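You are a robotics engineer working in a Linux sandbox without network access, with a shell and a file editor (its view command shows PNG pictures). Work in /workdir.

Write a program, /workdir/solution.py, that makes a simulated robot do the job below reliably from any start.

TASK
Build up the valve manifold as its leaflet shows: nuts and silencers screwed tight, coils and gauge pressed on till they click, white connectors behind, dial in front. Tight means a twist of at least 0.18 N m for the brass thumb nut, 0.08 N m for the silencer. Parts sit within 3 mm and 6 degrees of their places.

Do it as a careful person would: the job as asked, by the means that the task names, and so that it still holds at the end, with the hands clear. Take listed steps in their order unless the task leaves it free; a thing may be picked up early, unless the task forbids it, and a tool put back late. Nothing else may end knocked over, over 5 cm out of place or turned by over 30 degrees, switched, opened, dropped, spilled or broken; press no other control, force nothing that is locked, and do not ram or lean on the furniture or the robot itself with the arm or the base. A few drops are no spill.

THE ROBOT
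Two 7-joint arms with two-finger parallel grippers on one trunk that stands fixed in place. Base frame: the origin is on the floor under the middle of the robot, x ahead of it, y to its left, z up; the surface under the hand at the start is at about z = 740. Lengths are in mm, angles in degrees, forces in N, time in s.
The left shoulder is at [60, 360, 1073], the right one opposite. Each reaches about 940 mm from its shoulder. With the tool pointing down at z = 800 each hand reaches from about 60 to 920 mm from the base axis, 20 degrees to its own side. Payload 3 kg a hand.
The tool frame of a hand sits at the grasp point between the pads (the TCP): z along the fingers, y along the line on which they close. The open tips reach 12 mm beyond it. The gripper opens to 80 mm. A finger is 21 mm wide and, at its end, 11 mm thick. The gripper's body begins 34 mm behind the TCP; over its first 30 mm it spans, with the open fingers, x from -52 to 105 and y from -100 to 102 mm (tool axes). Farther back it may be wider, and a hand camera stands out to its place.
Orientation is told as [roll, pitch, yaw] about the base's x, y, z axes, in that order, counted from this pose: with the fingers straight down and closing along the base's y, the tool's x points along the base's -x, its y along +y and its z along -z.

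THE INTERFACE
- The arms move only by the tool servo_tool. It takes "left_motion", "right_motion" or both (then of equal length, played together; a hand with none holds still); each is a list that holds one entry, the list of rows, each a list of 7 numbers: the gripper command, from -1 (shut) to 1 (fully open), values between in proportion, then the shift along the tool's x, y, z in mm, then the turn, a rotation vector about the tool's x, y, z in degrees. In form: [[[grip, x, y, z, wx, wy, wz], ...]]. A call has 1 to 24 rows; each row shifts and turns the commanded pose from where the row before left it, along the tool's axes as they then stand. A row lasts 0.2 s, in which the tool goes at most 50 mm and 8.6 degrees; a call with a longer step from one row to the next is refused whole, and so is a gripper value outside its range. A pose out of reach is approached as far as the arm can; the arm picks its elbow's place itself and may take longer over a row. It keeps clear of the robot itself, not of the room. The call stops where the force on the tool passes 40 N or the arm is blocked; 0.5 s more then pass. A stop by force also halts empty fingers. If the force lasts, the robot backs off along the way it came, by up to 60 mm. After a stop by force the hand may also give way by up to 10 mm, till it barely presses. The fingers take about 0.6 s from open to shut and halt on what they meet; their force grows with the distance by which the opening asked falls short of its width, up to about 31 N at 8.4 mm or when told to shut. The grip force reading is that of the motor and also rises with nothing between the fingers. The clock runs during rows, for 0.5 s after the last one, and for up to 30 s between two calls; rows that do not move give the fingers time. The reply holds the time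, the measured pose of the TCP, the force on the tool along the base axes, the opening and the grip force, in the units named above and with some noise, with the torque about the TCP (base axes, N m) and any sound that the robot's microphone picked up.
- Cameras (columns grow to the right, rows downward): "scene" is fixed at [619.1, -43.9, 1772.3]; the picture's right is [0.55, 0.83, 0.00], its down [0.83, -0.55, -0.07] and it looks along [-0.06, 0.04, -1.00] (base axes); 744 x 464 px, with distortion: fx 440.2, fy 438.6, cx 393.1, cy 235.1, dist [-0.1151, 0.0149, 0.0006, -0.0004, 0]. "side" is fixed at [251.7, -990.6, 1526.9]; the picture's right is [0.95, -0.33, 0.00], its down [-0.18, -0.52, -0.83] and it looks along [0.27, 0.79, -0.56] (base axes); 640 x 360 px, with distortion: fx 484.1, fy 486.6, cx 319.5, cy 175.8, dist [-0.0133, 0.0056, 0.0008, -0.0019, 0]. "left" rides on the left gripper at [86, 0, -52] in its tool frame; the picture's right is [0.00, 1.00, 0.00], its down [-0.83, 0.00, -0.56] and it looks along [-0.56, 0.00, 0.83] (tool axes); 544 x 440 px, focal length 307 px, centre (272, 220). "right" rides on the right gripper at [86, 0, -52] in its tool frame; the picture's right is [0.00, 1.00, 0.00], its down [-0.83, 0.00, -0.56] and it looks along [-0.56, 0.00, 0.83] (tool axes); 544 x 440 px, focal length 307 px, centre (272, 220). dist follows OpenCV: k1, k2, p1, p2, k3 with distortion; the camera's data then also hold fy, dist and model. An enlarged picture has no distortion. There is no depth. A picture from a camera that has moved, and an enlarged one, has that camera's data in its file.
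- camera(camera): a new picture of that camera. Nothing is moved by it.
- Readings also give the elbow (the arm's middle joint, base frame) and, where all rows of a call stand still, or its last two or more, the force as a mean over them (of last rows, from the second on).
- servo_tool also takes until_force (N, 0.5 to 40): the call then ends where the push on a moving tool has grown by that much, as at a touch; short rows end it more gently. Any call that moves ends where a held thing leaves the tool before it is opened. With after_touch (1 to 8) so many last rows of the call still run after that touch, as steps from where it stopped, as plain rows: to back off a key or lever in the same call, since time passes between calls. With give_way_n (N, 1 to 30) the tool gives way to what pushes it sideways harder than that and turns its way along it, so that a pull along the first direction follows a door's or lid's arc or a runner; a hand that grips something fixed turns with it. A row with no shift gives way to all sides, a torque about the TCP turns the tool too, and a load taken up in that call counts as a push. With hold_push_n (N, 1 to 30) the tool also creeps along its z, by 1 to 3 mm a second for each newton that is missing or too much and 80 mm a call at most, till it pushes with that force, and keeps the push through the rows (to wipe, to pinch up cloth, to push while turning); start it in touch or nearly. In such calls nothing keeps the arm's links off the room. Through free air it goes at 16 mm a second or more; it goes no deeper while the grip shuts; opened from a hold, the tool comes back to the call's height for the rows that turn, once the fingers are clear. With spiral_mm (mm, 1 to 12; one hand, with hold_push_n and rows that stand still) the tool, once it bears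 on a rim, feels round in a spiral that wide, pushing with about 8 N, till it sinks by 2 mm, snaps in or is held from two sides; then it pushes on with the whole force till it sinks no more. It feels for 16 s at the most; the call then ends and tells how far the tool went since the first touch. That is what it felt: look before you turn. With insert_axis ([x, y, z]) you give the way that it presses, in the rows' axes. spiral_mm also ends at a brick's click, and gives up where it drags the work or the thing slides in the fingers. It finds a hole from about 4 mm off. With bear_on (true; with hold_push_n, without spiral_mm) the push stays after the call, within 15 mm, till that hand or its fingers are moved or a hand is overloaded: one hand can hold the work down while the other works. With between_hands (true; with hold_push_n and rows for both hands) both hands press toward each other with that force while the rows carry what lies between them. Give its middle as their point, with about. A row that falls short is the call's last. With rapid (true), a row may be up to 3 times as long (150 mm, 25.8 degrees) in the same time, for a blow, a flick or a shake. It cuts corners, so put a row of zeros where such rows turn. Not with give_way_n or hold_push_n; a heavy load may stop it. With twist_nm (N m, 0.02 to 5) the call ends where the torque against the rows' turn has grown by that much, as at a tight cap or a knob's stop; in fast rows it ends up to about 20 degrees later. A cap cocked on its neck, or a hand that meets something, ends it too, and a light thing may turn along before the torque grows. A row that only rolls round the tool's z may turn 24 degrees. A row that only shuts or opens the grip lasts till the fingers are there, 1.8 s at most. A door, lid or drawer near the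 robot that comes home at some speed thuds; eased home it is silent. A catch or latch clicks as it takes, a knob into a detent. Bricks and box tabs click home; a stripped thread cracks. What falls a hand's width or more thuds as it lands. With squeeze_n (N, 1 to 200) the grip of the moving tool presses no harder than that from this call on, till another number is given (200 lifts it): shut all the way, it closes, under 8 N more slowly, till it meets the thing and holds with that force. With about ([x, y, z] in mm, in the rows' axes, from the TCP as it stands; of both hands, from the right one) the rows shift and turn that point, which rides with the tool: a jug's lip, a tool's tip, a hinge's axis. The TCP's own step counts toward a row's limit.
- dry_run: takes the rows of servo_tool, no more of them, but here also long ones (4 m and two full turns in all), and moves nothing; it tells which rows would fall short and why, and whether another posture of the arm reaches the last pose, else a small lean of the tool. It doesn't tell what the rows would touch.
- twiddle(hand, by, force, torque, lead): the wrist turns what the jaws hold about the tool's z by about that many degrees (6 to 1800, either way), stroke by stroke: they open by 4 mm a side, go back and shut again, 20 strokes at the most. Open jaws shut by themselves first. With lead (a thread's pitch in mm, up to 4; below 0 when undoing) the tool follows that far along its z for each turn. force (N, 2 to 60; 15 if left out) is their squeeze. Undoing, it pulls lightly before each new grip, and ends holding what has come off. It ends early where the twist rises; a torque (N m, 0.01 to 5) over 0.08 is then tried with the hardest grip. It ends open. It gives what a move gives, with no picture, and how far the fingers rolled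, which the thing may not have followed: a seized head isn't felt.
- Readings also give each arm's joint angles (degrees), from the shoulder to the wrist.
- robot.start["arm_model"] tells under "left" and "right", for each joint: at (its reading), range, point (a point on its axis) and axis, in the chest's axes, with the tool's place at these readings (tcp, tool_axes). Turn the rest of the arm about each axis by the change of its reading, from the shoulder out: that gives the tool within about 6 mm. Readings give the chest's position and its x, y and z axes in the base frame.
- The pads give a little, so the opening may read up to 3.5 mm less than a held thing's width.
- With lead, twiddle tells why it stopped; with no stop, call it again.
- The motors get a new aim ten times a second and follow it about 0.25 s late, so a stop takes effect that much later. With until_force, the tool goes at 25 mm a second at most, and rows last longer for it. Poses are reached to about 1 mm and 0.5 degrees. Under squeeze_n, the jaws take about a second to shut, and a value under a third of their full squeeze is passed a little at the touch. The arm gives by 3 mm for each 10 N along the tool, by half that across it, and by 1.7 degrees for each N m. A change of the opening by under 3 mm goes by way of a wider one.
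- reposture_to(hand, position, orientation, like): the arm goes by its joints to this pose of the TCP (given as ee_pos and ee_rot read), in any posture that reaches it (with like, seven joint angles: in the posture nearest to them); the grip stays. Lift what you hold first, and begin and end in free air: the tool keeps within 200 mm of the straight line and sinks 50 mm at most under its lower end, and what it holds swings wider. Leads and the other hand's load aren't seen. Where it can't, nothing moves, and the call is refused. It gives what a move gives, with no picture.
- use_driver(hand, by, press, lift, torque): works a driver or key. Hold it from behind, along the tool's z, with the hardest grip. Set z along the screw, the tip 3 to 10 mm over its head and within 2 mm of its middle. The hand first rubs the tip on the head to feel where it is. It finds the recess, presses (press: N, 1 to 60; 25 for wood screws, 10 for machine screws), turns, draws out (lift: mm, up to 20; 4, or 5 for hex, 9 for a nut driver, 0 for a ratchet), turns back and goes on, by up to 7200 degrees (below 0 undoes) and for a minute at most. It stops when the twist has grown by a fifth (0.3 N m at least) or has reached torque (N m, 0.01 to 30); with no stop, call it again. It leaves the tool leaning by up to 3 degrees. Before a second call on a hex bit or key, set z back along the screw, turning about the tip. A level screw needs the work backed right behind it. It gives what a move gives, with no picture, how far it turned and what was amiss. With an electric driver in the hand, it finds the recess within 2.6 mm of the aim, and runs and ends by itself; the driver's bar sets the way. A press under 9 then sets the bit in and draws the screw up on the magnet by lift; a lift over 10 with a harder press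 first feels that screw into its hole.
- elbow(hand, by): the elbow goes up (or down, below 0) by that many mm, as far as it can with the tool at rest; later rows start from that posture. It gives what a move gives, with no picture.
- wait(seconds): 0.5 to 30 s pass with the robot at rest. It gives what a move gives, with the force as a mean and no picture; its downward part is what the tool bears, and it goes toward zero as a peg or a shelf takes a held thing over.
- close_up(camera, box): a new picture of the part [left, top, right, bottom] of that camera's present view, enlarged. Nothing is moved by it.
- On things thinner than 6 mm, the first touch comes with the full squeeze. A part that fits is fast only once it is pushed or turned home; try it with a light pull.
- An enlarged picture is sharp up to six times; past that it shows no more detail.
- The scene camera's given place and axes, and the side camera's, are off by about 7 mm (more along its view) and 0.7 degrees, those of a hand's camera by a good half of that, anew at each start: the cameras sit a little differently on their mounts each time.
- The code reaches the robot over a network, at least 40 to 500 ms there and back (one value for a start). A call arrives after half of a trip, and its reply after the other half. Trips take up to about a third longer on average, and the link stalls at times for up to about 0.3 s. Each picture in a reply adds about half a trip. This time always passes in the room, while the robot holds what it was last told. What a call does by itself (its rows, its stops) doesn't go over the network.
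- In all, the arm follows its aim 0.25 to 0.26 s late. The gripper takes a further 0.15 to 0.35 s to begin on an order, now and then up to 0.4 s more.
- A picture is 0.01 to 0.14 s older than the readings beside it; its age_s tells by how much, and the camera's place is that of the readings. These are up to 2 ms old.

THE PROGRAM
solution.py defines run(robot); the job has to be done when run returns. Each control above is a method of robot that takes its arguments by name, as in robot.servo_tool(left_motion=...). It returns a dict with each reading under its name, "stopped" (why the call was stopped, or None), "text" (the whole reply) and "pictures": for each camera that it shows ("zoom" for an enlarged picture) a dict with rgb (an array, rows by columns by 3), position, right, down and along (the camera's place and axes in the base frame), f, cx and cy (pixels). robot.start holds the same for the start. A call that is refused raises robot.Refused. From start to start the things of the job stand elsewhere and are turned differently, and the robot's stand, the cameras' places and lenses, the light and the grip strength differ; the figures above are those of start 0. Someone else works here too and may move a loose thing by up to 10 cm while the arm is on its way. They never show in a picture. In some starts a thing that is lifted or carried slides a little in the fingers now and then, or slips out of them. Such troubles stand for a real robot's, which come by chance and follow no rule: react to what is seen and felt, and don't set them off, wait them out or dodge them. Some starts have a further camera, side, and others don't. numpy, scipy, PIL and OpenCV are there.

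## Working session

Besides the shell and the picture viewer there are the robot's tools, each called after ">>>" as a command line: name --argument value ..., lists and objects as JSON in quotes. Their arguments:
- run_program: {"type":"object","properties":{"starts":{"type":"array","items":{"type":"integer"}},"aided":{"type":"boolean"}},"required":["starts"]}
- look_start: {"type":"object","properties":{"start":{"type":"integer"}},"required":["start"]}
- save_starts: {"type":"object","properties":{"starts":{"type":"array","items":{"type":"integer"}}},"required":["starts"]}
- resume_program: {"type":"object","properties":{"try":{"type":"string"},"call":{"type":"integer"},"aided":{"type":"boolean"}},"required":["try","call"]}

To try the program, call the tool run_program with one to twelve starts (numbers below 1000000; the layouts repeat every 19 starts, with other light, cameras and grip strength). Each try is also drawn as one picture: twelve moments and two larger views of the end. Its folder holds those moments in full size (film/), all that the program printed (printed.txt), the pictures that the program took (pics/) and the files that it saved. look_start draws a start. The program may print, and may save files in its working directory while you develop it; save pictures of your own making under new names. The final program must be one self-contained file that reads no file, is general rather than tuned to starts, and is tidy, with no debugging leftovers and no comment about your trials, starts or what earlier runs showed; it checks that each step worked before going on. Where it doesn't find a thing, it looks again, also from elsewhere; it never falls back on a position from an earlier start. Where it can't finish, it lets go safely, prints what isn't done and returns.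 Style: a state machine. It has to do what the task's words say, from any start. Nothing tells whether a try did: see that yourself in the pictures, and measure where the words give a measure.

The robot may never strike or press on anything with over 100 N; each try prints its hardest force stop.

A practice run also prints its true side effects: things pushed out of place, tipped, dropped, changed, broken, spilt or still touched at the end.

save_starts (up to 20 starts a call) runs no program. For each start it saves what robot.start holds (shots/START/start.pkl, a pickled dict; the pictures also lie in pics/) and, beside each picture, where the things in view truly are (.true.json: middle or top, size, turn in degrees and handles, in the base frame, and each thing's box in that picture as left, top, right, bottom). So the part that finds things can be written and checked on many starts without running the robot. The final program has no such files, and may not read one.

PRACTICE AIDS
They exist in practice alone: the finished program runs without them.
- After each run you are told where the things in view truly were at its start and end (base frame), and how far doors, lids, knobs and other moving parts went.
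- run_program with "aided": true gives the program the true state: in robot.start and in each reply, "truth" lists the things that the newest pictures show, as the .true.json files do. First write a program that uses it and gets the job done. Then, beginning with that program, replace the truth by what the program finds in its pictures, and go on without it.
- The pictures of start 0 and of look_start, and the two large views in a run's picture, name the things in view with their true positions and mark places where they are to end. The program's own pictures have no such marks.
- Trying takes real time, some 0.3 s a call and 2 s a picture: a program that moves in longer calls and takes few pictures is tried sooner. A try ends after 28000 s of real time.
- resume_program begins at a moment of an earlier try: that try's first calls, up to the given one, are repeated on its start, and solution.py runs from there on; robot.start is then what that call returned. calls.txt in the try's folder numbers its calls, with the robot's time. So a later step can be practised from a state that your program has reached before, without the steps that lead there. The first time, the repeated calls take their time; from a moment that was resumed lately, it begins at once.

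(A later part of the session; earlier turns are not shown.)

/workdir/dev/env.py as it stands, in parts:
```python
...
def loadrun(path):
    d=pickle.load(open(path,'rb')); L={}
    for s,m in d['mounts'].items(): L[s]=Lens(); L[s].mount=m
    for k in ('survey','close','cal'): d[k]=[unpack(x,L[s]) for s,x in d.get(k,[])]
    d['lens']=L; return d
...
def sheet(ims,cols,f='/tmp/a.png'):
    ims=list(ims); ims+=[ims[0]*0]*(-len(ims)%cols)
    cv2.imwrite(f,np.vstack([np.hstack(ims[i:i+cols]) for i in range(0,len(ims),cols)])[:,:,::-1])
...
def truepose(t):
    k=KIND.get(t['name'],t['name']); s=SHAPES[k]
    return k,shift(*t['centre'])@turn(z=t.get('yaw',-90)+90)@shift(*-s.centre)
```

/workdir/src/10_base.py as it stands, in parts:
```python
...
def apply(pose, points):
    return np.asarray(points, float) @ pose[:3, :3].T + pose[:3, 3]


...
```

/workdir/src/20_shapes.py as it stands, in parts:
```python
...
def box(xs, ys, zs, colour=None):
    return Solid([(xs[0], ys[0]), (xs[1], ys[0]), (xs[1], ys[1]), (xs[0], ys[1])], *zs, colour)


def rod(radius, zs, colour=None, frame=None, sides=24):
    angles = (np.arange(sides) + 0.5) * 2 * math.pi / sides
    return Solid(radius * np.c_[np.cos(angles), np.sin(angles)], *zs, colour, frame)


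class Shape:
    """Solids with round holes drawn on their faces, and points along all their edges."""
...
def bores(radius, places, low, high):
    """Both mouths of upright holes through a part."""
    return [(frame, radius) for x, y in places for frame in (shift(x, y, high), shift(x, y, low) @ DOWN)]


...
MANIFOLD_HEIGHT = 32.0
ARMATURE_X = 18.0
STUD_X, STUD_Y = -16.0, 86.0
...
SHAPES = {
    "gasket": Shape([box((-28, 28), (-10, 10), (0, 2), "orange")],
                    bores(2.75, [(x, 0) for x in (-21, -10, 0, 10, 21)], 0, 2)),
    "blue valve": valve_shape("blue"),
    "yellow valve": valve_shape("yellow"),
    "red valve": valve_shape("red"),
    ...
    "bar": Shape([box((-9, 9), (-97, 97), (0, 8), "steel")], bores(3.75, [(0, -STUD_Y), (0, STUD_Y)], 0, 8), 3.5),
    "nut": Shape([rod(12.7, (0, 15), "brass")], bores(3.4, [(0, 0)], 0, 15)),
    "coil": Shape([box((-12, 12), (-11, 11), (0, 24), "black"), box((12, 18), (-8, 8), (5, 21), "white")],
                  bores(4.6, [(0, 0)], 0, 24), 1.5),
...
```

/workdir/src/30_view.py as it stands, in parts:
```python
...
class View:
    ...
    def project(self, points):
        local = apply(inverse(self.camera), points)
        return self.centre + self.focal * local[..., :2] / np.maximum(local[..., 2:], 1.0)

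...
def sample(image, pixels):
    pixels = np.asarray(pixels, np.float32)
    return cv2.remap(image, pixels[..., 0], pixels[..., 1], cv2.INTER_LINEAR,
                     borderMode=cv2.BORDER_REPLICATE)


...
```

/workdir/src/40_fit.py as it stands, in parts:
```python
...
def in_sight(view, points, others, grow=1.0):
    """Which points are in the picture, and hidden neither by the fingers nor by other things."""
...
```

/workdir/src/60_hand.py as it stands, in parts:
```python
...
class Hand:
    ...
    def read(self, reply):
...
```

```bash
cd /workdir; cat src/35_calib.py src/40_fit.py src/60_hand.py
```

```text
# ---------------------------------------------------------------- manifold and camera mounts

def dark_spots(view, frame, xs, ys, radius):
    """How much darker than its surroundings each point of the frame's plane looks."""
    step = xs[1] - xs[0]
    pixels = view.project(apply(frame, plane_grid(xs, ys)))
    flat = cv2.GaussianBlur(sample(view.grey(), pixels), (0, 0), 0.6)
    around = cv2.morphologyEx(flat, cv2.MORPH_CLOSE, disc(radius / step))
    return (1 - flat / np.maximum(around, 20)) * (around > 20) * view.covers(pixels)


def match_manifold(view, frame, reach, yaws):
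    """The level pose near the frame that best explains the holes and pins in the view."""
    step = 0.75
    xs = np.arange(-reach[0] - 90, reach[0] + 90, step)
    ys = np.arange(-reach[1] - 190, reach[1] + 190, step)
    small, large = (cv2.GaussianBlur(dark_spots(view, frame, xs, ys, radius), (0, 0), 1.3)
                    for radius in (4.5, 9))
    sight = apply(inverse(frame), view.camera[:3, 3])
    pins = PINS + vec(*(-4 * sight[:2] / sight[2]), 0)
    rows, columns = int(2 * reach[0] / step), int(2 * reach[1] / step)
    best = 0, frame
    for yaw in yaws:
        total = np.zeros((rows, columns), np.float32)
        for spots, points, weight in ((small, PORTS, 1), (small, pins, 0.5), (large, SOCKETS, 1)):
            for x, y, _ in apply(turn(z=yaw), points):
                i, j = int(round((x + 90) / step)), int(round((y + 190) / step))
                total += weight * np.minimum(spots[i:i + rows, j:j + columns], 0.45)
        i, j = np.unravel_index(total.argmax(), total.shape)
        if total[i, j] > best[0]:
            best = total[i, j], frame @ shift(i * step - reach[0], j * step - reach[1]) @ turn(z=yaw)
    return best


def port_pixels(view, frame):
    """The ports that the view shows clearly: their places on the manifold and their pixels."""
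    xs = np.arange(-6, 6.01, 0.2)
    grid = plane_grid(xs, xs)
    radius = np.linalg.norm(grid, axis=-1)
    grey, found = view.grey(), []
    for port in PORTS:
        centre = port.copy()
        for _ in range(4):
            pixels = view.project(apply(frame, centre + grid))
            patch = sample(grey, pixels)
            dark, light = np.median(patch[radius < 1.8]), np.percentile(patch[abs(radius - 4) < 0.5], 35)
            weight = np.clip((light - patch) / max(light - dark, 1) * 2 - 0.5, 0, 1) * (radius < 4)
            centre = centre + (grid * weight[..., None]).sum((0, 1)) / max(weight.sum(), 1)
        is_round = weight[abs(radius - 3.7) < 0.3].mean() < 0.06 and weight[radius < 2].mean() > 0.9
        if is_round and dark < 0.75 * light and view.covers(pixels).all():
            found.append((port, view.project(apply(frame, centre))))
    return found


def adjust(sightings, frame):
    """Fits the manifold's pose and the cameras' mounts to the ports seen.

    The mounts are updated in place. Returns the pose and the misfit in mm.
    """
    lenses = list({id(view.lens): view.lens for view, _ in sightings}.values())

    def unpack(x):
        for k, lens in enumerate(lenses):
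            error = x[4 + 6 * k:10 + 6 * k]
            lens.mount = CAMERA_IN_TOOL @ shift(*error[:3]) @ turn(*error[3:])
        return frame @ shift(*x[:3]) @ turn(z=x[3])

    def misfits(x):
        pose, result = unpack(x), []
        for view, found in sightings:
            points = apply(pose, [port for port, _ in found])
            result.append((view.project(points) - [pixel for _, pixel in found]) / view.scale(points)[:, None])
        return np.concatenate(result).ravel()

    weights = np.concatenate([[0, 0, 0.02, 0]] + [[0.03] * 3 + [0.3] * 3] * len(lenses))
    x = least_squares(lambda x: np.concatenate([misfits(x), weights * x]), np.zeros(len(weights)),
                      loss="soft_l1", f_scale=0.3).x
    return unpack(x), float(np.sqrt(np.mean(misfits(x) ** 2)))


# ---------------------------------------------------------------- fitting shapes to pictures

def finger_solids(opening):
    half = opening / 2
    outlines = ([(-7, half), (11.5, half), (11.5, half + 15), (-7, half + 15)],
                [(-36, half + 9), (-7, half + 6), (-7, half + 16), (-25, half + 26), (-36, half + 26)])
    return [Solid([(z, sign * y) for z, y in outline][::sign], -10, 10, None, turn(y=-90))
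            for outline in outlines for sign in (1, -1)]


def in_sight(view, points, others, grow=1.0):
    """Which points are in the picture, and hidden neither by the fingers nor by other things."""
    eye = view.camera[:3, 3]
    seen = view.covers(view.project(points), 4) & ((points - eye) @ view.camera[:3, 2] > 20)
    if "fingers" not in view.maps:
        view.maps["fingers"] = finger_solids(view.opening)
    middle = points.mean(axis=0)
    spread = np.linalg.norm(points - middle, axis=1).max()
    sight = unit(eye - middle)
    for solids, pose, margin in [(view.maps["fingers"], view.tool, grow)] + [(s.solids, p, -0.6) for s, p in others]:
        back = inverse(pose)
        centres = apply(pose, [solid.centre for solid in solids]) - middle
        aside = np.linalg.norm(np.cross(centres, sight), axis=1)
        for solid, offset in zip(solids, aside):
            if offset < solid.radius + spread + 2:
                seen &= ~solid.hides(apply(back, points), apply(back, eye), margin)
    return seen


class Edges:
    """The edges that one view shows near those of a shape in a pose."""

    def __init__(self, shape, pose, view, others, reach):
        eye = apply(inverse(pose), view.camera[:3, 3])
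        sight = eye - shape.points
        first, second = ((normals * sight).sum(axis=1) > 0 for normals in (shape.first, shape.second))
        chosen = np.flatnonzero((first != second) | (first & second & ~shape.blends))
        for solid in shape.solids:
            chosen = chosen[~solid.hides(shape.points[chosen], eye, -0.3)]
        self.total = len(chosen)
        if len(chosen):
            chosen = chosen[in_sight(view, apply(pose, shape.points[chosen]), others)]
        self.count = len(chosen)
        if not self.count:
            return
        self.index, self.view = chosen, view
        local = shape.points[chosen]
        points = apply(pose, local)
        across = unit(np.cross(shape.tangents[chosen], sight[chosen]))
        across *= np.sign((across * shape.outward[chosen]).sum(axis=1, keepdims=True) + 1e-9)
        self.jacobian = np.c_[across, np.radians(np.cross(local - shape.centre, across))]
        self.pixel = float(1 / view.scale(points).mean())
        step = max(0.7 * self.pixel, reach / 12)
        span = math.ceil(reach / step) + 3
        offsets = np.arange(-span, span + 1) * step
        lines = local[:, None] + offsets[:, None] * across[:, None]
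        along = shape.tangents[chosen][:, None] * np.where(shape.is_hole[chosen], 0.3, 0.6)[:, None, None]
        image = view.smoothed(step / self.pixel)
        colours = np.mean([sample(image, view.project(apply(pose, lines + k * along))) for k in (-1, 0, 1)], axis=0)
        roots = np.sqrt(colours + 0.02)
        change = np.linalg.norm(roots[:, 2:] - roots[:, :-2], axis=-1)
        strength = change / (change + 0.035)
        like = np.zeros(colours.shape[:2], np.float32)
        for colour in set(shape.colours[chosen]):
            rows = shape.colours[chosen] == colour
            like[rows] = likeness(colours[rows], colour)
        self.is_outline = (first != second)[chosen] | shape.is_hole[chosen]
        inside, outside = np.maximum(like[:, :-6], like[:, 1:-5]), np.minimum(like[:, 6:], like[:, 5:-1])
        fits = np.where(self.is_outline[:, None], inside * (1 - 0.5 * outside), np.maximum(inside, outside))
        before, here, after = change[:, 1:-3], change[:, 2:-2], change[:, 3:-1]
        peaks = strength[:, 2:-2] * (0.15 + 0.85 * fits) * (here > before) * (here >= after)
        places = offsets[3:-3] + step * np.clip(0.5 * (after - before) / (2 * here - before - after + 1e-6), -0.5, 0.5)
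        best = np.argsort(-peaks, axis=1)[:, :4]
        self.places, self.peaks = np.take_along_axis(places, best, 1), np.take_along_axis(peaks, best, 1)

    def support(self, tolerance=0.35):
        """For each edge point, how well the picture bears it out, from 0 to 1."""
        width = math.hypot(tolerance, 0.7 * self.pixel)
        return (self.peaks * np.exp(-0.5 * (self.places / width) ** 2)).max(axis=1)


def nudge(shape, pose, change):
    """The pose shifted and turned about the shape's centre, in its own axes."""
    return pose @ shift(*(shape.centre + change[:3])) @ turn(*change[3:]) @ shift(*-shape.centre)


def refine(shape, pose, views, others=(), reach=3.0, stiffness=None):
    """Moves the shape till its edges lie on those of the views.

    stiffness weighs shifts and turns along the base's axes that lead away from the given pose.
    """
    stiffness = np.full(6, 0.01) if stiffness is None else np.asarray(stiffness, float)
    start = pose
    for reach in [r for r in (reach, reach / 2, reach / 4) if r > 1.2] + [1.2, 0.8]:
        found = [edges for edges in (Edges(shape, pose, view, others, max(reach, 2 / view.scale(pose[:3, 3])))
                                     for view in views) if edges.count]
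        if not found:
            break
        jacobian, places, peaks = (np.concatenate([getattr(edges, name) for edges in found])
                                   for name in ("jacobian", "places", "peaks"))
        blur = np.concatenate([np.full(edges.count, 0.7 * edges.pixel) for edges in found])[:, None]
        to_base = np.kron(np.eye(2), pose[:3, :3])
        spring = to_base.T @ np.diag(stiffness) @ to_base
        back = np.r_[apply(inverse(pose) @ start, shape.centre) - shape.centre, rotation_vector(inverse(pose) @ start)]
        change = np.zeros(6)
        for width in np.geomspace(0.6 * reach, 0.2 * reach, 8):
            variance = width ** 2 + blur ** 2
            weights = peaks ** 2 * np.exp(-0.5 * (places - (jacobian @ change)[:, None]) ** 2 / variance)
            weights /= (weights.sum(axis=1, keepdims=True) + 0.08) * variance * 20
            change = np.linalg.solve((jacobian.T * weights.sum(axis=1)) @ jacobian + spring,
                                     jacobian.T @ (weights * places).sum(axis=1) + spring @ back)
        pose = nudge(shape, pose, change)
    return pose


def agreement(shape, pose, views, others=()):
    """How well the views bear out the shape in this pose, and what share of it they show."""
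    found = [Edges(shape, pose, view, others, max(1.2, 2.5 / view.scale(pose[:3, 3]))) for view in views]
    found = [edges for edges in found if edges.count > 0.2 * edges.total]
    if not found:
        return 0.0, 0.0
    support = np.concatenate([edges.support() for edges in found])
    weights = np.concatenate([np.where(edges.is_outline, 1, 0.5) / edges.pixel for edges in found])
    return float(support @ weights / weights.sum()), max(edges.count / edges.total for edges in found)


# ---------------------------------------------------------------- hands

class Hand:
    """One arm with its gripper and camera."""

    def __init__(self, robot, side):
        self.robot, self.side = robot, side
        self.outward = 1 if side == "left" else -1
        self.shoulder = (np.array(robot.start["chest position"])
                         + robot.start["arm_model"][side]["point"][0])
        self.lens = Lens()
        self.read(robot.start)
        self.aim = self.pose.copy()
        self.grip = min(self.opening, 80.0) if self.squeeze < 3 else 0.0

    def read(self, reply):
        self.pose = shift(*reply[self.side + "_ee_pos"])
        angles = Rotation.from_euler("xyz", reply[self.side + "_ee_rot"], degrees=True)
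        self.pose[:3, :3] = angles.as_matrix() @ DOWN[:3, :3]
        self.opening = reply[self.side + "_gripper_width"]
        self.squeeze = reply[self.side + "_gripper_force"]
        self.force = np.array(reply[self.side + "_ft_force"])
        self.stopped, self.text = reply.get("stopped"), reply["text"]

    def lean_and_roll(self, pose):
        """An orientation as a lean from straight down and a yaw within the wrist's range."""
        lean = swing(-UP, pose[:3, 2])
        yaw = heading(-(turn(*-lean) @ pose)[:3, 0])
        middle = heading(pose[:3, 3] - self.shoulder) - 45 * self.outward
        return lean, (yaw - middle + 180) % 360 - 180 + middle, middle

    def reaches(self, pose):
        _, yaw, middle = self.lean_and_roll(pose)
        wrist = apply(inverse(pose @ shift(z=-210)), self.shoulder)
        stretch = math.hypot(math.hypot(wrist[0], wrist[1]) - 88, wrist[2])
        return stretch < 708 and abs(yaw - middle) < 152

    def rows(self, poses, grip, step, angle=7.5):
        result, last = [], self.aim
        for pose in poses:
            (lean0, yaw0, _), (lean1, yaw1, _) = self.lean_and_roll(last), self.lean_and_roll(pose)
            start, way = last[:3, 3], pose[:3, 3] - last[:3, 3]
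            count = math.ceil(max(np.linalg.norm(way) / step, 0.5,
                                  (np.linalg.norm(lean1 - lean0) + abs(yaw1 - yaw0)) / angle))
            for share in np.arange(1, count + 1) / count:
                now = placed(turn(*(lean0 + share * (lean1 - lean0))) @ tool_down(yaw0 + share * (yaw1 - yaw0)),
                             start + share * way)
                change = inverse(last) @ now
                result.append([grip / 40 - 1, *change[:3, 3], *rotation_vector(change)])
                last = now
        return [[float(value) for value in row] for row in result]

    def still(self, count):
        return [[self.grip / 40 - 1] + [0.0] * 6] * count

    def play(self, rows, **options):
        for first in range(0, len(rows), 24):
            self.read(self.robot.servo_tool(**{self.side + "_motion": [rows[first:first + 24]]}, **options))
            if self.stopped:
                self.aim = self.pose.copy()
                return

    def can_follow(self, poses):
        rows = self.rows(poses, self.grip, 250, 70)
        if len(rows) > 24:
            return False
        return "short" not in self.robot.dry_run(**{self.side + "_motion": [rows]})["text"]

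    def move(self, *poses, grip=None, step=40.0):
        """Goes through these poses in free air and comes to rest at the last."""
        self.grip = self.grip if grip is None else grip
        self.play(self.rows(poses, self.grip, step) + self.still(2))
        goal = poses[-1]
        if self.stopped or distance(self.pose, goal) > 3 or twist(self.pose, goal) > 2:
            if not self.stopped:
                self.aim = goal
            raise Trouble(f"the {self.side} hand did not get to {goal[:3, 3].round()}: {self.stopped}")
        error = inverse(goal) @ self.pose
        self.aim = goal @ shift(*0.25 * error[:3, 3]) @ turn(*0.25 * rotation_vector(error))

    def look(self, point=None, span=None):
        """A picture; with a point, enlarged so that it shows span mm around it."""
        if point is None:
            picture = self.robot.camera(camera=self.side)["pictures"][self.side]
        else:
            local = apply(inverse(self.pose @ self.lens.mount), point)
            size = vec(WIDTH, HEIGHT)
            box = size * np.clip(span * FOCAL / local[2] / HEIGHT, 1 / 6, 1)
            corner = np.clip(size / 2 + FOCAL * local[:2] / local[2] - box / 2, 0, size - box)
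            edges = [int(value) for value in (*corner, *(corner + box))]
            picture = self.robot.close_up(camera=self.side, box=edges)["pictures"]["zoom"]
        return View(picture, self.lens, self.pose[:3, 3], self.opening)

    def facing(self, point, away, orientation):
        """The pose in which the camera has the point in its middle, that far away."""
        camera = orientation @ self.lens.mount
        return placed(orientation, point - away * camera[:3, 2] - camera[:3, 3])
```

```bash
cd /workdir; cat dev/env.py dev/mont.py dev/e5.py; cat truth.py
```

```text
import pickle,time,glob,json,os,sys
for f in sorted(glob.glob('/workdir/src/*.py')): exec(compile(open(f).read(),f,'exec'))
np.set_printoptions(precision=2,suppress=True,linewidth=200)
def unpack(d,lens):
    v=View.__new__(View); v.__dict__.update(d); v.lens=lens; v.maps={}; return v
def loadrun(path):
    d=pickle.load(open(path,'rb')); L={}
    for s,m in d['mounts'].items(): L[s]=Lens(); L[s].mount=m
    for k in ('survey','close','cal'): d[k]=[unpack(x,L[s]) for s,x in d.get(k,[])]
    d['lens']=L; return d
def draw(im,view,shape,pose,others=(),col=None,sc=1):
    e=Edges(shape,pose,view,others,1.2)
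    if not e.count: return
    uv=(view.project(apply(pose,shape.points[e.index]))+.5)*sc-.5
    for (u,v),s in zip(uv,e.support()):
        cv2.circle(im,(int(u*16),int(v*16)),14,col or ((0,255,0) if s>.3 else (255,0,255)),-1,cv2.LINE_AA,4)
def crop(im,view,P,span,size=320,sc=1):
    u,v=view.project(P)*sc; r=span/2*view.scale(P)*sc; k=size/2/r
    return cv2.warpAffine(im,np.array([[k,0,size/2-u*k],[0,k,size/2-v*k]]),(size,size),flags=cv2.INTER_CUBIC)
def shot(view,items,P,span,size=320,label='',others=()):
    sc=max(1,size/(span*view.scale(P))); im=cv2.resize(view.rgb,None,fx=sc,fy=sc,interpolation=cv2.INTER_CUBIC)
    for s,p in items: draw(im,view,s,p,others,sc=sc)
    im=crop(im,view,P,span,size,sc); cv2.putText(im,label,(3,13),0,.45,(255,255,0),1); return im
def sheet(ims,cols,f='/tmp/a.png'):
    ims=list(ims); ims+=[ims[0]*0]*(-len(ims)%cols)
    cv2.imwrite(f,np.vstack([np.hstack(ims[i:i+cols]) for i in range(0,len(ims),cols)])[:,:,::-1])
KIND={'valve gasket':'gasket','blanking block':'block','clamp bar':'bar','solenoid coil':'coil','brass thumb nut':'nut'}
def truepose(t):
    k=KIND.get(t['name'],t['name']); s=SHAPES[k]
    return k,shift(*t['centre'])@turn(z=t.get('yaw',-90)+90)@shift(*-s.centre)
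import sys,cv2,numpy as np
out,cols=sys.argv[1],int(sys.argv[2]); fs=sys.argv[3:]
sc=1
if fs[0].startswith('s='): sc=float(fs[0][2:]); fs=fs[1:]
ims=[]
for f in fs:
    rot=f.endswith('@'); im=cv2.imread(f.rstrip('@'))
    if rot: im=im[::-1,::-1].copy()
    im=cv2.resize(im,None,fx=sc,fy=sc,interpolation=cv2.INTER_AREA if sc<1 else cv2.INTER_CUBIC)
    cv2.putText(im,f.split('/')[-1][:-4][:22],(3,14),0,.5,(0,0,255),1); ims.append(im)
h=max(i.shape[0] for i in ims); w=max(i.shape[1] for i in ims)
rows=(len(ims)+cols-1)//cols
g=np.zeros((rows*h,cols*w,3),np.uint8)
for k,im in enumerate(ims): g[k//cols*h:k//cols*h+im.shape[0],k%cols*w:k%cols*w+im.shape[1]]=im
cv2.imwrite(out,g)
import pickle,time
np.set_printoptions(precision=2,suppress=True,linewidth=200)
def run(robot):
    t0=time.time()
    hands=[Hand(robot,s) for s in ('right','left')]
    park=lambda h: placed(tool_down(),vec(430,400*h.outward,1020))
    hands[1].move(park(hands[1]))
    h=hands[0]; h.move(placed(tool_down(0,12),vec(540,-60,1000)))
    first=h.look()
    sc,frame=match_manifold(first,shift(630,0,TABLE_Z+MANIFOLD_HEIGHT),(130,200),np.arange(-20,20.1,1.5))
    things=list({tuple(t['centre']):t for t in robot.start['truth']}.values())
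    sil=[t for t in things if t['name']=='silencer']; g=max(sil,key=lambda t:t['centre'][1])['centre']
    things=sorted(things+[dict(name='gauge',centre=[g[0],g[1]+55,785])],key=lambda t:t['centre'][1])
    S=[]; survey=[]; close=[]
    for h in hands:
        o=h.outward; T=frame[:3,3]
        for yaw,pitch,d,off in ((0,8,190,(0,80*o,0)),(0,8,190,(0,-80*o,0)),(15*o,-18,150,(0,0,0)),(-90*o,12,170,(0,0,0)),(-150*o,0,170,(0,0,0))):
            p=h.facing(T+off,d,tool_down(yaw,pitch))
            if not h.reaches(p): print('noreach',h.side,yaw,pitch)
            try: h.move(p)
            except Trouble as e: print(e,[l for l in h.text.split('\n') if not l.startswith(('left_','right_','chest','t:','left joints','right joints'))])
            v=h.look(T,150); sc,f=match_manifold(v,frame,(20,20),np.arange(-3,3.1,1)); P=port_pixels(v,f)
            if len(P)>=6: S.append((v,P))
            else: print('few',len(P),sc)
        frame,err=adjust(S,frame); print(frame[:3,3],round(heading(frame[:3,0]),2),round(err,2),end=' ')
        T=frame[:3,3]
        for x,y,pitch in ((0,80,10),(100,80,0),(110,240,0),(0,240,10)):
            p=placed(tool_down(0,pitch),vec(T[0]+x,T[1]+y*o,990))
            while not h.reaches(p): p=shift(-10)@p
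            try: h.move(p)
            except Trouble as e: print(e,[l for l in h.text.split('\n') if not l.startswith(('left_','right_','chest','t:','left joints','right joints'))])
            survey.append((h.side,h.look()))
        for t in things:
            c=vec(*t['centre'])
            if (c[1]-T[1]>-30)!=(o>0): continue
            for pitch,dx in ((0,0),(0,-20),(-10,-30),(-15,-50),(-20,-70),(-25,-90)):
                p=placed(tool_down(0,pitch),vec(c[0]+dx,c[1],860))
                if h.reaches(p): break
            h.move(p); close.append((h.side,h.look(c,200 if t['name']=='clamp bar' else 110)))
        h.move(park(h))
    pack=lambda s,v: (s,{k:x for k,x in v.__dict__.items() if k!='lens'})
    pickle.dump(dict(frame=frame,mounts={h.side:h.lens.mount for h in hands},first=pack('right',first),survey=[pack(*x) for x in survey],things=things,close=[pack(*x) for x in close],cal=[pack('right' if v.lens is hands[0].lens else 'left',v) for v,_ in S]),open('data.pkl','wb'))
    print('real',time.time()-t0)
import json,glob
def truth(i):
    out={}
    for f in sorted(glob.glob(f'shots/{i}/pics/*.true.json')):
        for t in json.load(open(f))['things']:
            out[(t['name'],tuple(t['centre']) if 'centre' in t else 0)]=t
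    return sorted(out.values(),key=lambda t:t['name'])
if __name__=='__main__':
    for i in range(19):
        print('---',i)
        for t in truth(i):
            ex={k:v for k,v in t.items() if k not in('name','centre','size','yaw','tilt','foot_top_z','box')}
            print(t['name'][:14],[int(v) for v in t['centre']],int(t['yaw']),t['tilt'] or '', ex or '',end=' | ')
        print()
```

View /workdir/start0/pics/000_scene.png

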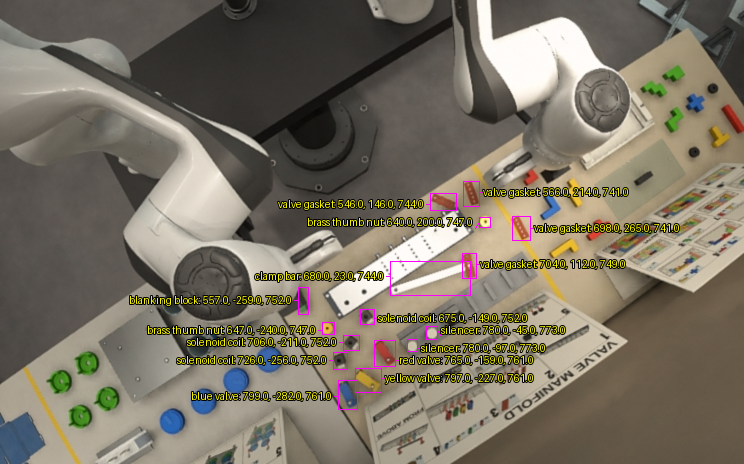

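```bash
cd /workdir; python truth.py | head -12; cat > /tmp/t.py <<'E'
exec(open('/workdir/dev/env.py').read())
d=loadrun('runs/008_start1/data.pkl')
sheet([v.rgb[::-1,::-1] for v in d['survey']],3)
E
python /tmp/t.py
```

```text
--- 0
blanking block [557, -259, 752] -101   | blue valve [799, -282, 761] -97   | brass thumb nu [640, 200, 747] -79   | brass thumb nu [647, -240, 747] 33   | clamp bar [680, 23, 744] 75   | red valve [765, -159, 761] -88   | silencer [780, -45, 773] 0   | silencer [780, -97, 773] 0   | solenoid coil [675, -149, 752] -84   | solenoid coil [706, -211, 752] -71   | solenoid coil [726, -256, 752] -103   | valve gasket [546, 146, 744] -58 6  | valve gasket [698, 265, 741] 84   | valve gasket [566, 214, 741] 75   | valve gasket [704, 112, 749] 69   | yellow valve [797, -227, 761] -69   | 
--- 1
blanking block [541, -85, 752] -147   | blue valve [786, -262, 761] -99   | brass thumb nu [570, 200, 747] 63   | brass thumb nu [605, -264, 747] -15   | clamp bar [699, 17, 744] -92   | red valve [775, -165, 761] -92   | silencer [780, -45, 773] 0   | silencer [776, -134, 758] 67 44  | solenoid coil [703, -146, 752] -85   | solenoid coil [674, -199, 752] -96   | solenoid coil [656, -260, 752] -77   | valve gasket [536, 88, 741] -37   | valve gasket [715, 249, 741] 101   | valve gasket [687, 160, 741] 45   | valve gasket [703, -68, 749] -128   | yellow valve [775, -210, 761] -86   | 
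--- 2
blanking block [766, -351, 752] 62   | blue valve [775, -282, 761] -2   | brass thumb nu [627, 242, 747] 83   | brass thumb nu [549, -233, 747] -6   | clamp bar [719, 113, 744] 89   | red valve [781, -156, 761] -89   | silencer [780, -45, 773] 0   | silencer [780, -97, 773] 0   | solenoid coil [677, -77, 752] -106   | solenoid coil [688, -182, 752] -84   | solenoid coil [721, -263, 752] 141   | valve gasket [669, -9, 741] -153   | valve gasket [553, 36, 741] 8   | valve gasket [693, 144, 746] 50 10  | valve gasket [543, -144, 741] 10   | yellow valve [783, -210, 761] 111   | 
--- 3
blanking block [707, -32, 752] 20   | blue valve [782, -268, 761] -61   | brass thumb nu [554, 82, 747] -23   | brass thumb nu [611, -264, 747] 28   | clamp bar [709, 209, 744] 89   | red valve [785, -156, 761] -90   | silencer [780, -45, 773] 0   | silencer [780, -97, 773] 0   | solenoid coil [671, -122, 752] 89   | solenoid coil [714, -169, 752] -120   | solenoid coil [691, -263, 752] -104   | valve gasket [721, 205, 748] 20 21  | valve gasket [711, 49, 741] -38   | valve gasket [543, -124, 741] 7   | valve gasket [666, 80, 744] -151 8  | yellow valve [785, -208, 761] -103   | 
--- 4
blanking block [561, -104, 752] 177   | blue valve [769, -259, 761] -52   | brass thumb nu [552, 146, 747] 76   | brass thumb nu [630, -260, 747] -10   | clamp bar [702, 105, 744] -92   | red valve [699, -67, 761] -82   | silencer [781, -53, 773] -2   | silencer [780, -105, 773] -2   | solenoid coil [687, -120, 752] -140   | solenoid coil [665, -170, 752] -92   | solenoid coil [708, -270, 752] -93   | valve gasket [727, 92, 748] 104 5  | valve gasket [746, 164, 743] 179 13  | valve gasket [685, 267, 741] -134   | valve gasket [759, 74, 750] -60 29  | yellow valve [758, -207, 761] -89   | 
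--- 5
blanking block [683, -118, 752] 109   | blue valve [802, -375, 761] -87   | brass thumb nu [627, 116, 747] 28   | brass thumb nu [651, -318, 748] 79 3  | clamp bar [689, 84, 744] 96   | red valve [779, -281, 761] 60   | silencer [780, -145, 773] 0   | silencer [820, -232, 751] 163 90  | solenoid coil [686, -249, 752] -82   | solenoid coil [714, -294, 752] 106   | solenoid coil [600, -326, 752] -69   | valve gasket [702, 48, 749] 83 16  | valve gasket [630, 180, 741] -10   | valve gasket [818, 33, 744] -171 13  | valve gasket [719, 91, 745] -29 10  | yellow valve [675, -185, 761] -91   | Exception ignored on flushing sys.stdout:
BrokenPipeError: [Errno 32] Broken pipe
```

View /tmp/a.png

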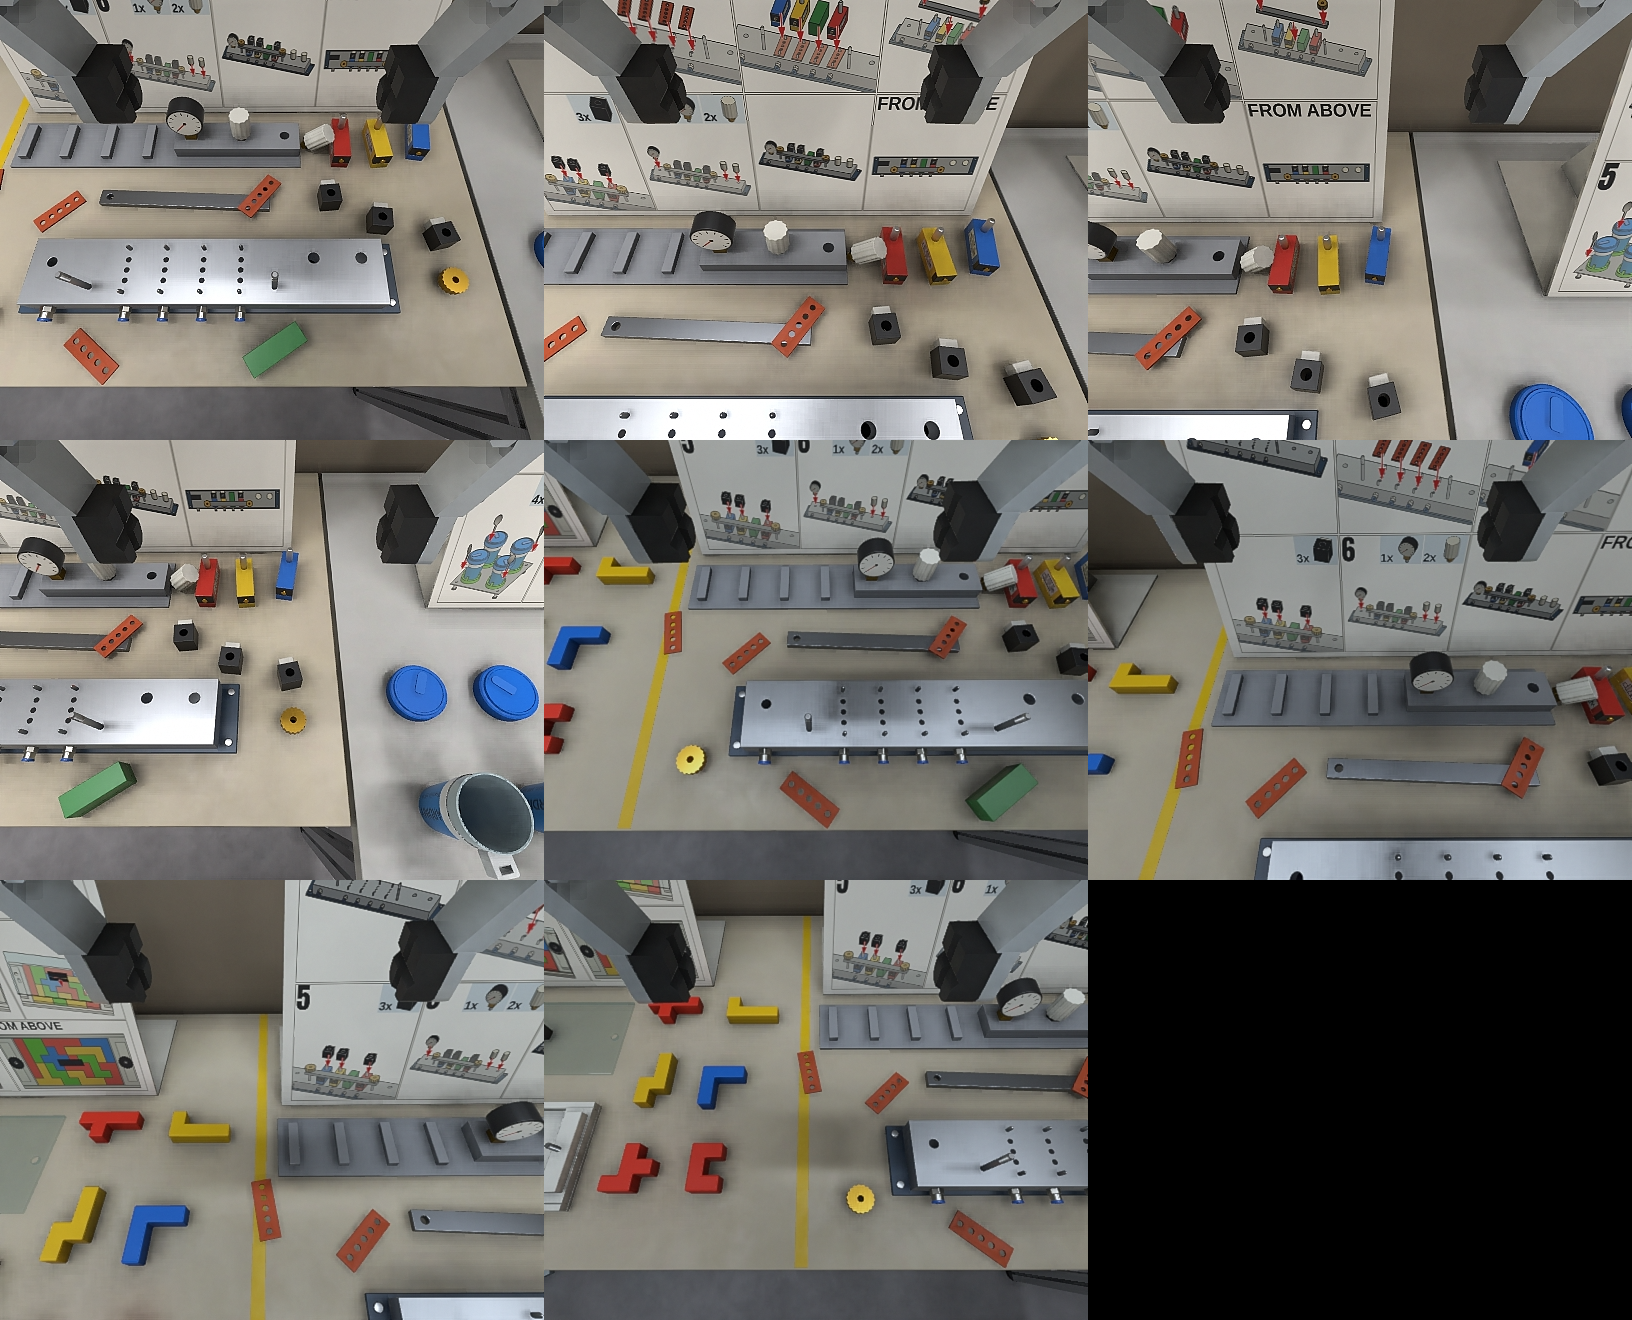

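```bash
cd /workdir; python - <<'E'
import re
s=open('src/20_shapes.py').read()
s=s.replace('ARMATURE_X = 18.0','ARMATURE_X = 14.0')
s=s.replace('''Shape([rod(12.7, (0, 15), "brass")], bores(3.4, [(0, 0)], 0, 15))''','''Shape([rod(12.7, (5, 15), "brass"), rod(8, (0, 5), "brass", sides=12)], bores(3.4, [(0, 0)], 0, 15))''')
s=s.replace('''Shape([box((-12, 12), (-11, 11), (0, 24), "black"), box((12, 18), (-8, 8), (5, 21), "white")],''','''Shape([box((-11, 11), (-11, 11), (0, 24), "black"), box((11, 19), (-8, 8), (5, 20), "white")],''')
open('src/20_shapes.py','w').write(s)
E
cat > /tmp/t.py <<'E'
exec(open('/workdir/dev/env.py').read())
import colorsys
for st in (1,5,7,11,14,3,4,10,15):
    try: d=loadrun(f'runs/008_start{st}/data.pkl')
    except Exception as e: print(st,'none'); continue
    for side,L in d['lens'].items():
        V=[v for v in d['survey']+d['close'] if v.lens is L]
        fing=np.median([v.rgb[400:430,20:60].reshape(-1,3).mean(0) for v in V if v.focal<310],axis=0)
        out={}
        for t in d['things']:
            if t['name']=='gauge' or t.get('tilt'): continue
            k,p=truepose(t); s=SHAPES[k]
            pts={'gasket':[(15.5,6,2),(-15.5,-6,2),(5,6,2),(-5,-6,2)],'bar':[(0,0,8),(0,40,8),(0,-40,8)],'nut':[(7,0,15),(0,7,15),(-7,0,15)],'coil':[(7.5,7.5,24),(-7.5,-7.5,24)],'silencer':[(0,0,32)]}.get(k,[(-10,0,24),(-20,0,24),(0,0,24)])
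            for v in V:
                P=apply(p,pts)
                ok=in_sight(v,P,[])
                if ok.all(): out.setdefault(k,[]).append(np.median(sample(v.rgb.astype(np.float32),v.project(P)[None])[0],axis=0))
        def hsv(c): h,s,v=colorsys.rgb_to_hsv(*c); return f'{h*360:.0f}/{s:.2f}/{v:.0f}'
        print(st,side[0],'fing',fing.round(),' '.join(f'{k[:4]}:{hsv(np.median(c,axis=0))}' for k,c in sorted(out.items())))
E
python /tmp/t.py
```

```text
1 r fing [124. 125. 123.] bar:205/0.03/97 bloc:129/0.38/131 blue:217/0.73/163 coil:16/0.02/53 gask:14/0.71/173 nut:41/0.74/168 red :3/0.74/168 sile:47/0.06/212 yell:47/0.77/198
1 l fing [115. 123. 126.] bar:211/0.11/74 bloc:140/0.33/110 coil:202/0.08/32 gask:13/0.67/129 nut:47/0.68/210 red :3/0.76/131 sile:150/0.03/194 yell:50/0.81/155
5 r fing [108. 105.  96.] bloc:114/0.52/102 blue:214/0.70/118 coil:33/0.20/40 red :6/0.81/135 sile:39/0.21/173 yell:44/0.82/156
5 l fing [101. 106. 104.] bar:21/0.15/76 bloc:125/0.54/86 coil:45/0.19/37 gask:15/0.74/119 nut:42/0.81/88 red :5/0.79/120 sile:65/0.08/148 yell:47/0.71/135
7 r fing [143. 156. 165.] bar:213/0.16/168 bloc:136/0.49/137 blue:217/0.76/185 coil:214/0.15/59 nut:45/0.71/124 red :2/0.69/183 sile:188/0.06/223 yell:52/0.75/199
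7 l fing [117. 128. 132.] bar:211/0.16/94 bloc:141/0.44/117 coil:210/0.15/44 gask:14/0.65/160 red :3/0.74/138 sile:176/0.06/174 yell:52/0.78/162
11 r fing [116. 112. 105.] bar:11/0.27/106 bloc:119/0.47/121 blue:216/0.71/121 coil:35/0.17/42 gask:14/0.74/186 nut:40/0.78/176 red :4/0.72/162 sile:39/0.16/206 yell:45/0.81/171
11 l fing [86. 82. 77.] bar:28/0.08/77 bloc:121/0.49/106 coil:34/0.15/35 gask:14/0.73/140 nut:40/0.78/170 red :4/0.74/142 sile:34/0.15/154 yell:46/0.84/186
14 r fing [101.  98.  96.] blue:217/0.72/120 coil:20/0.14/51 gask:11/0.52/164 nut:37/0.81/95 red :4/0.78/149 sile:29/0.13/186 yell:44/0.82/189
14 l fing [116. 111. 108.] bar:15/0.08/123 bloc:116/0.42/116 coil:23/0.18/41 gask:13/0.72/136 nut:37/0.83/104 red :4/0.81/131 sile:28/0.16/179 yell:44/0.85/169
3 none
4 none
10 none
15 none
```

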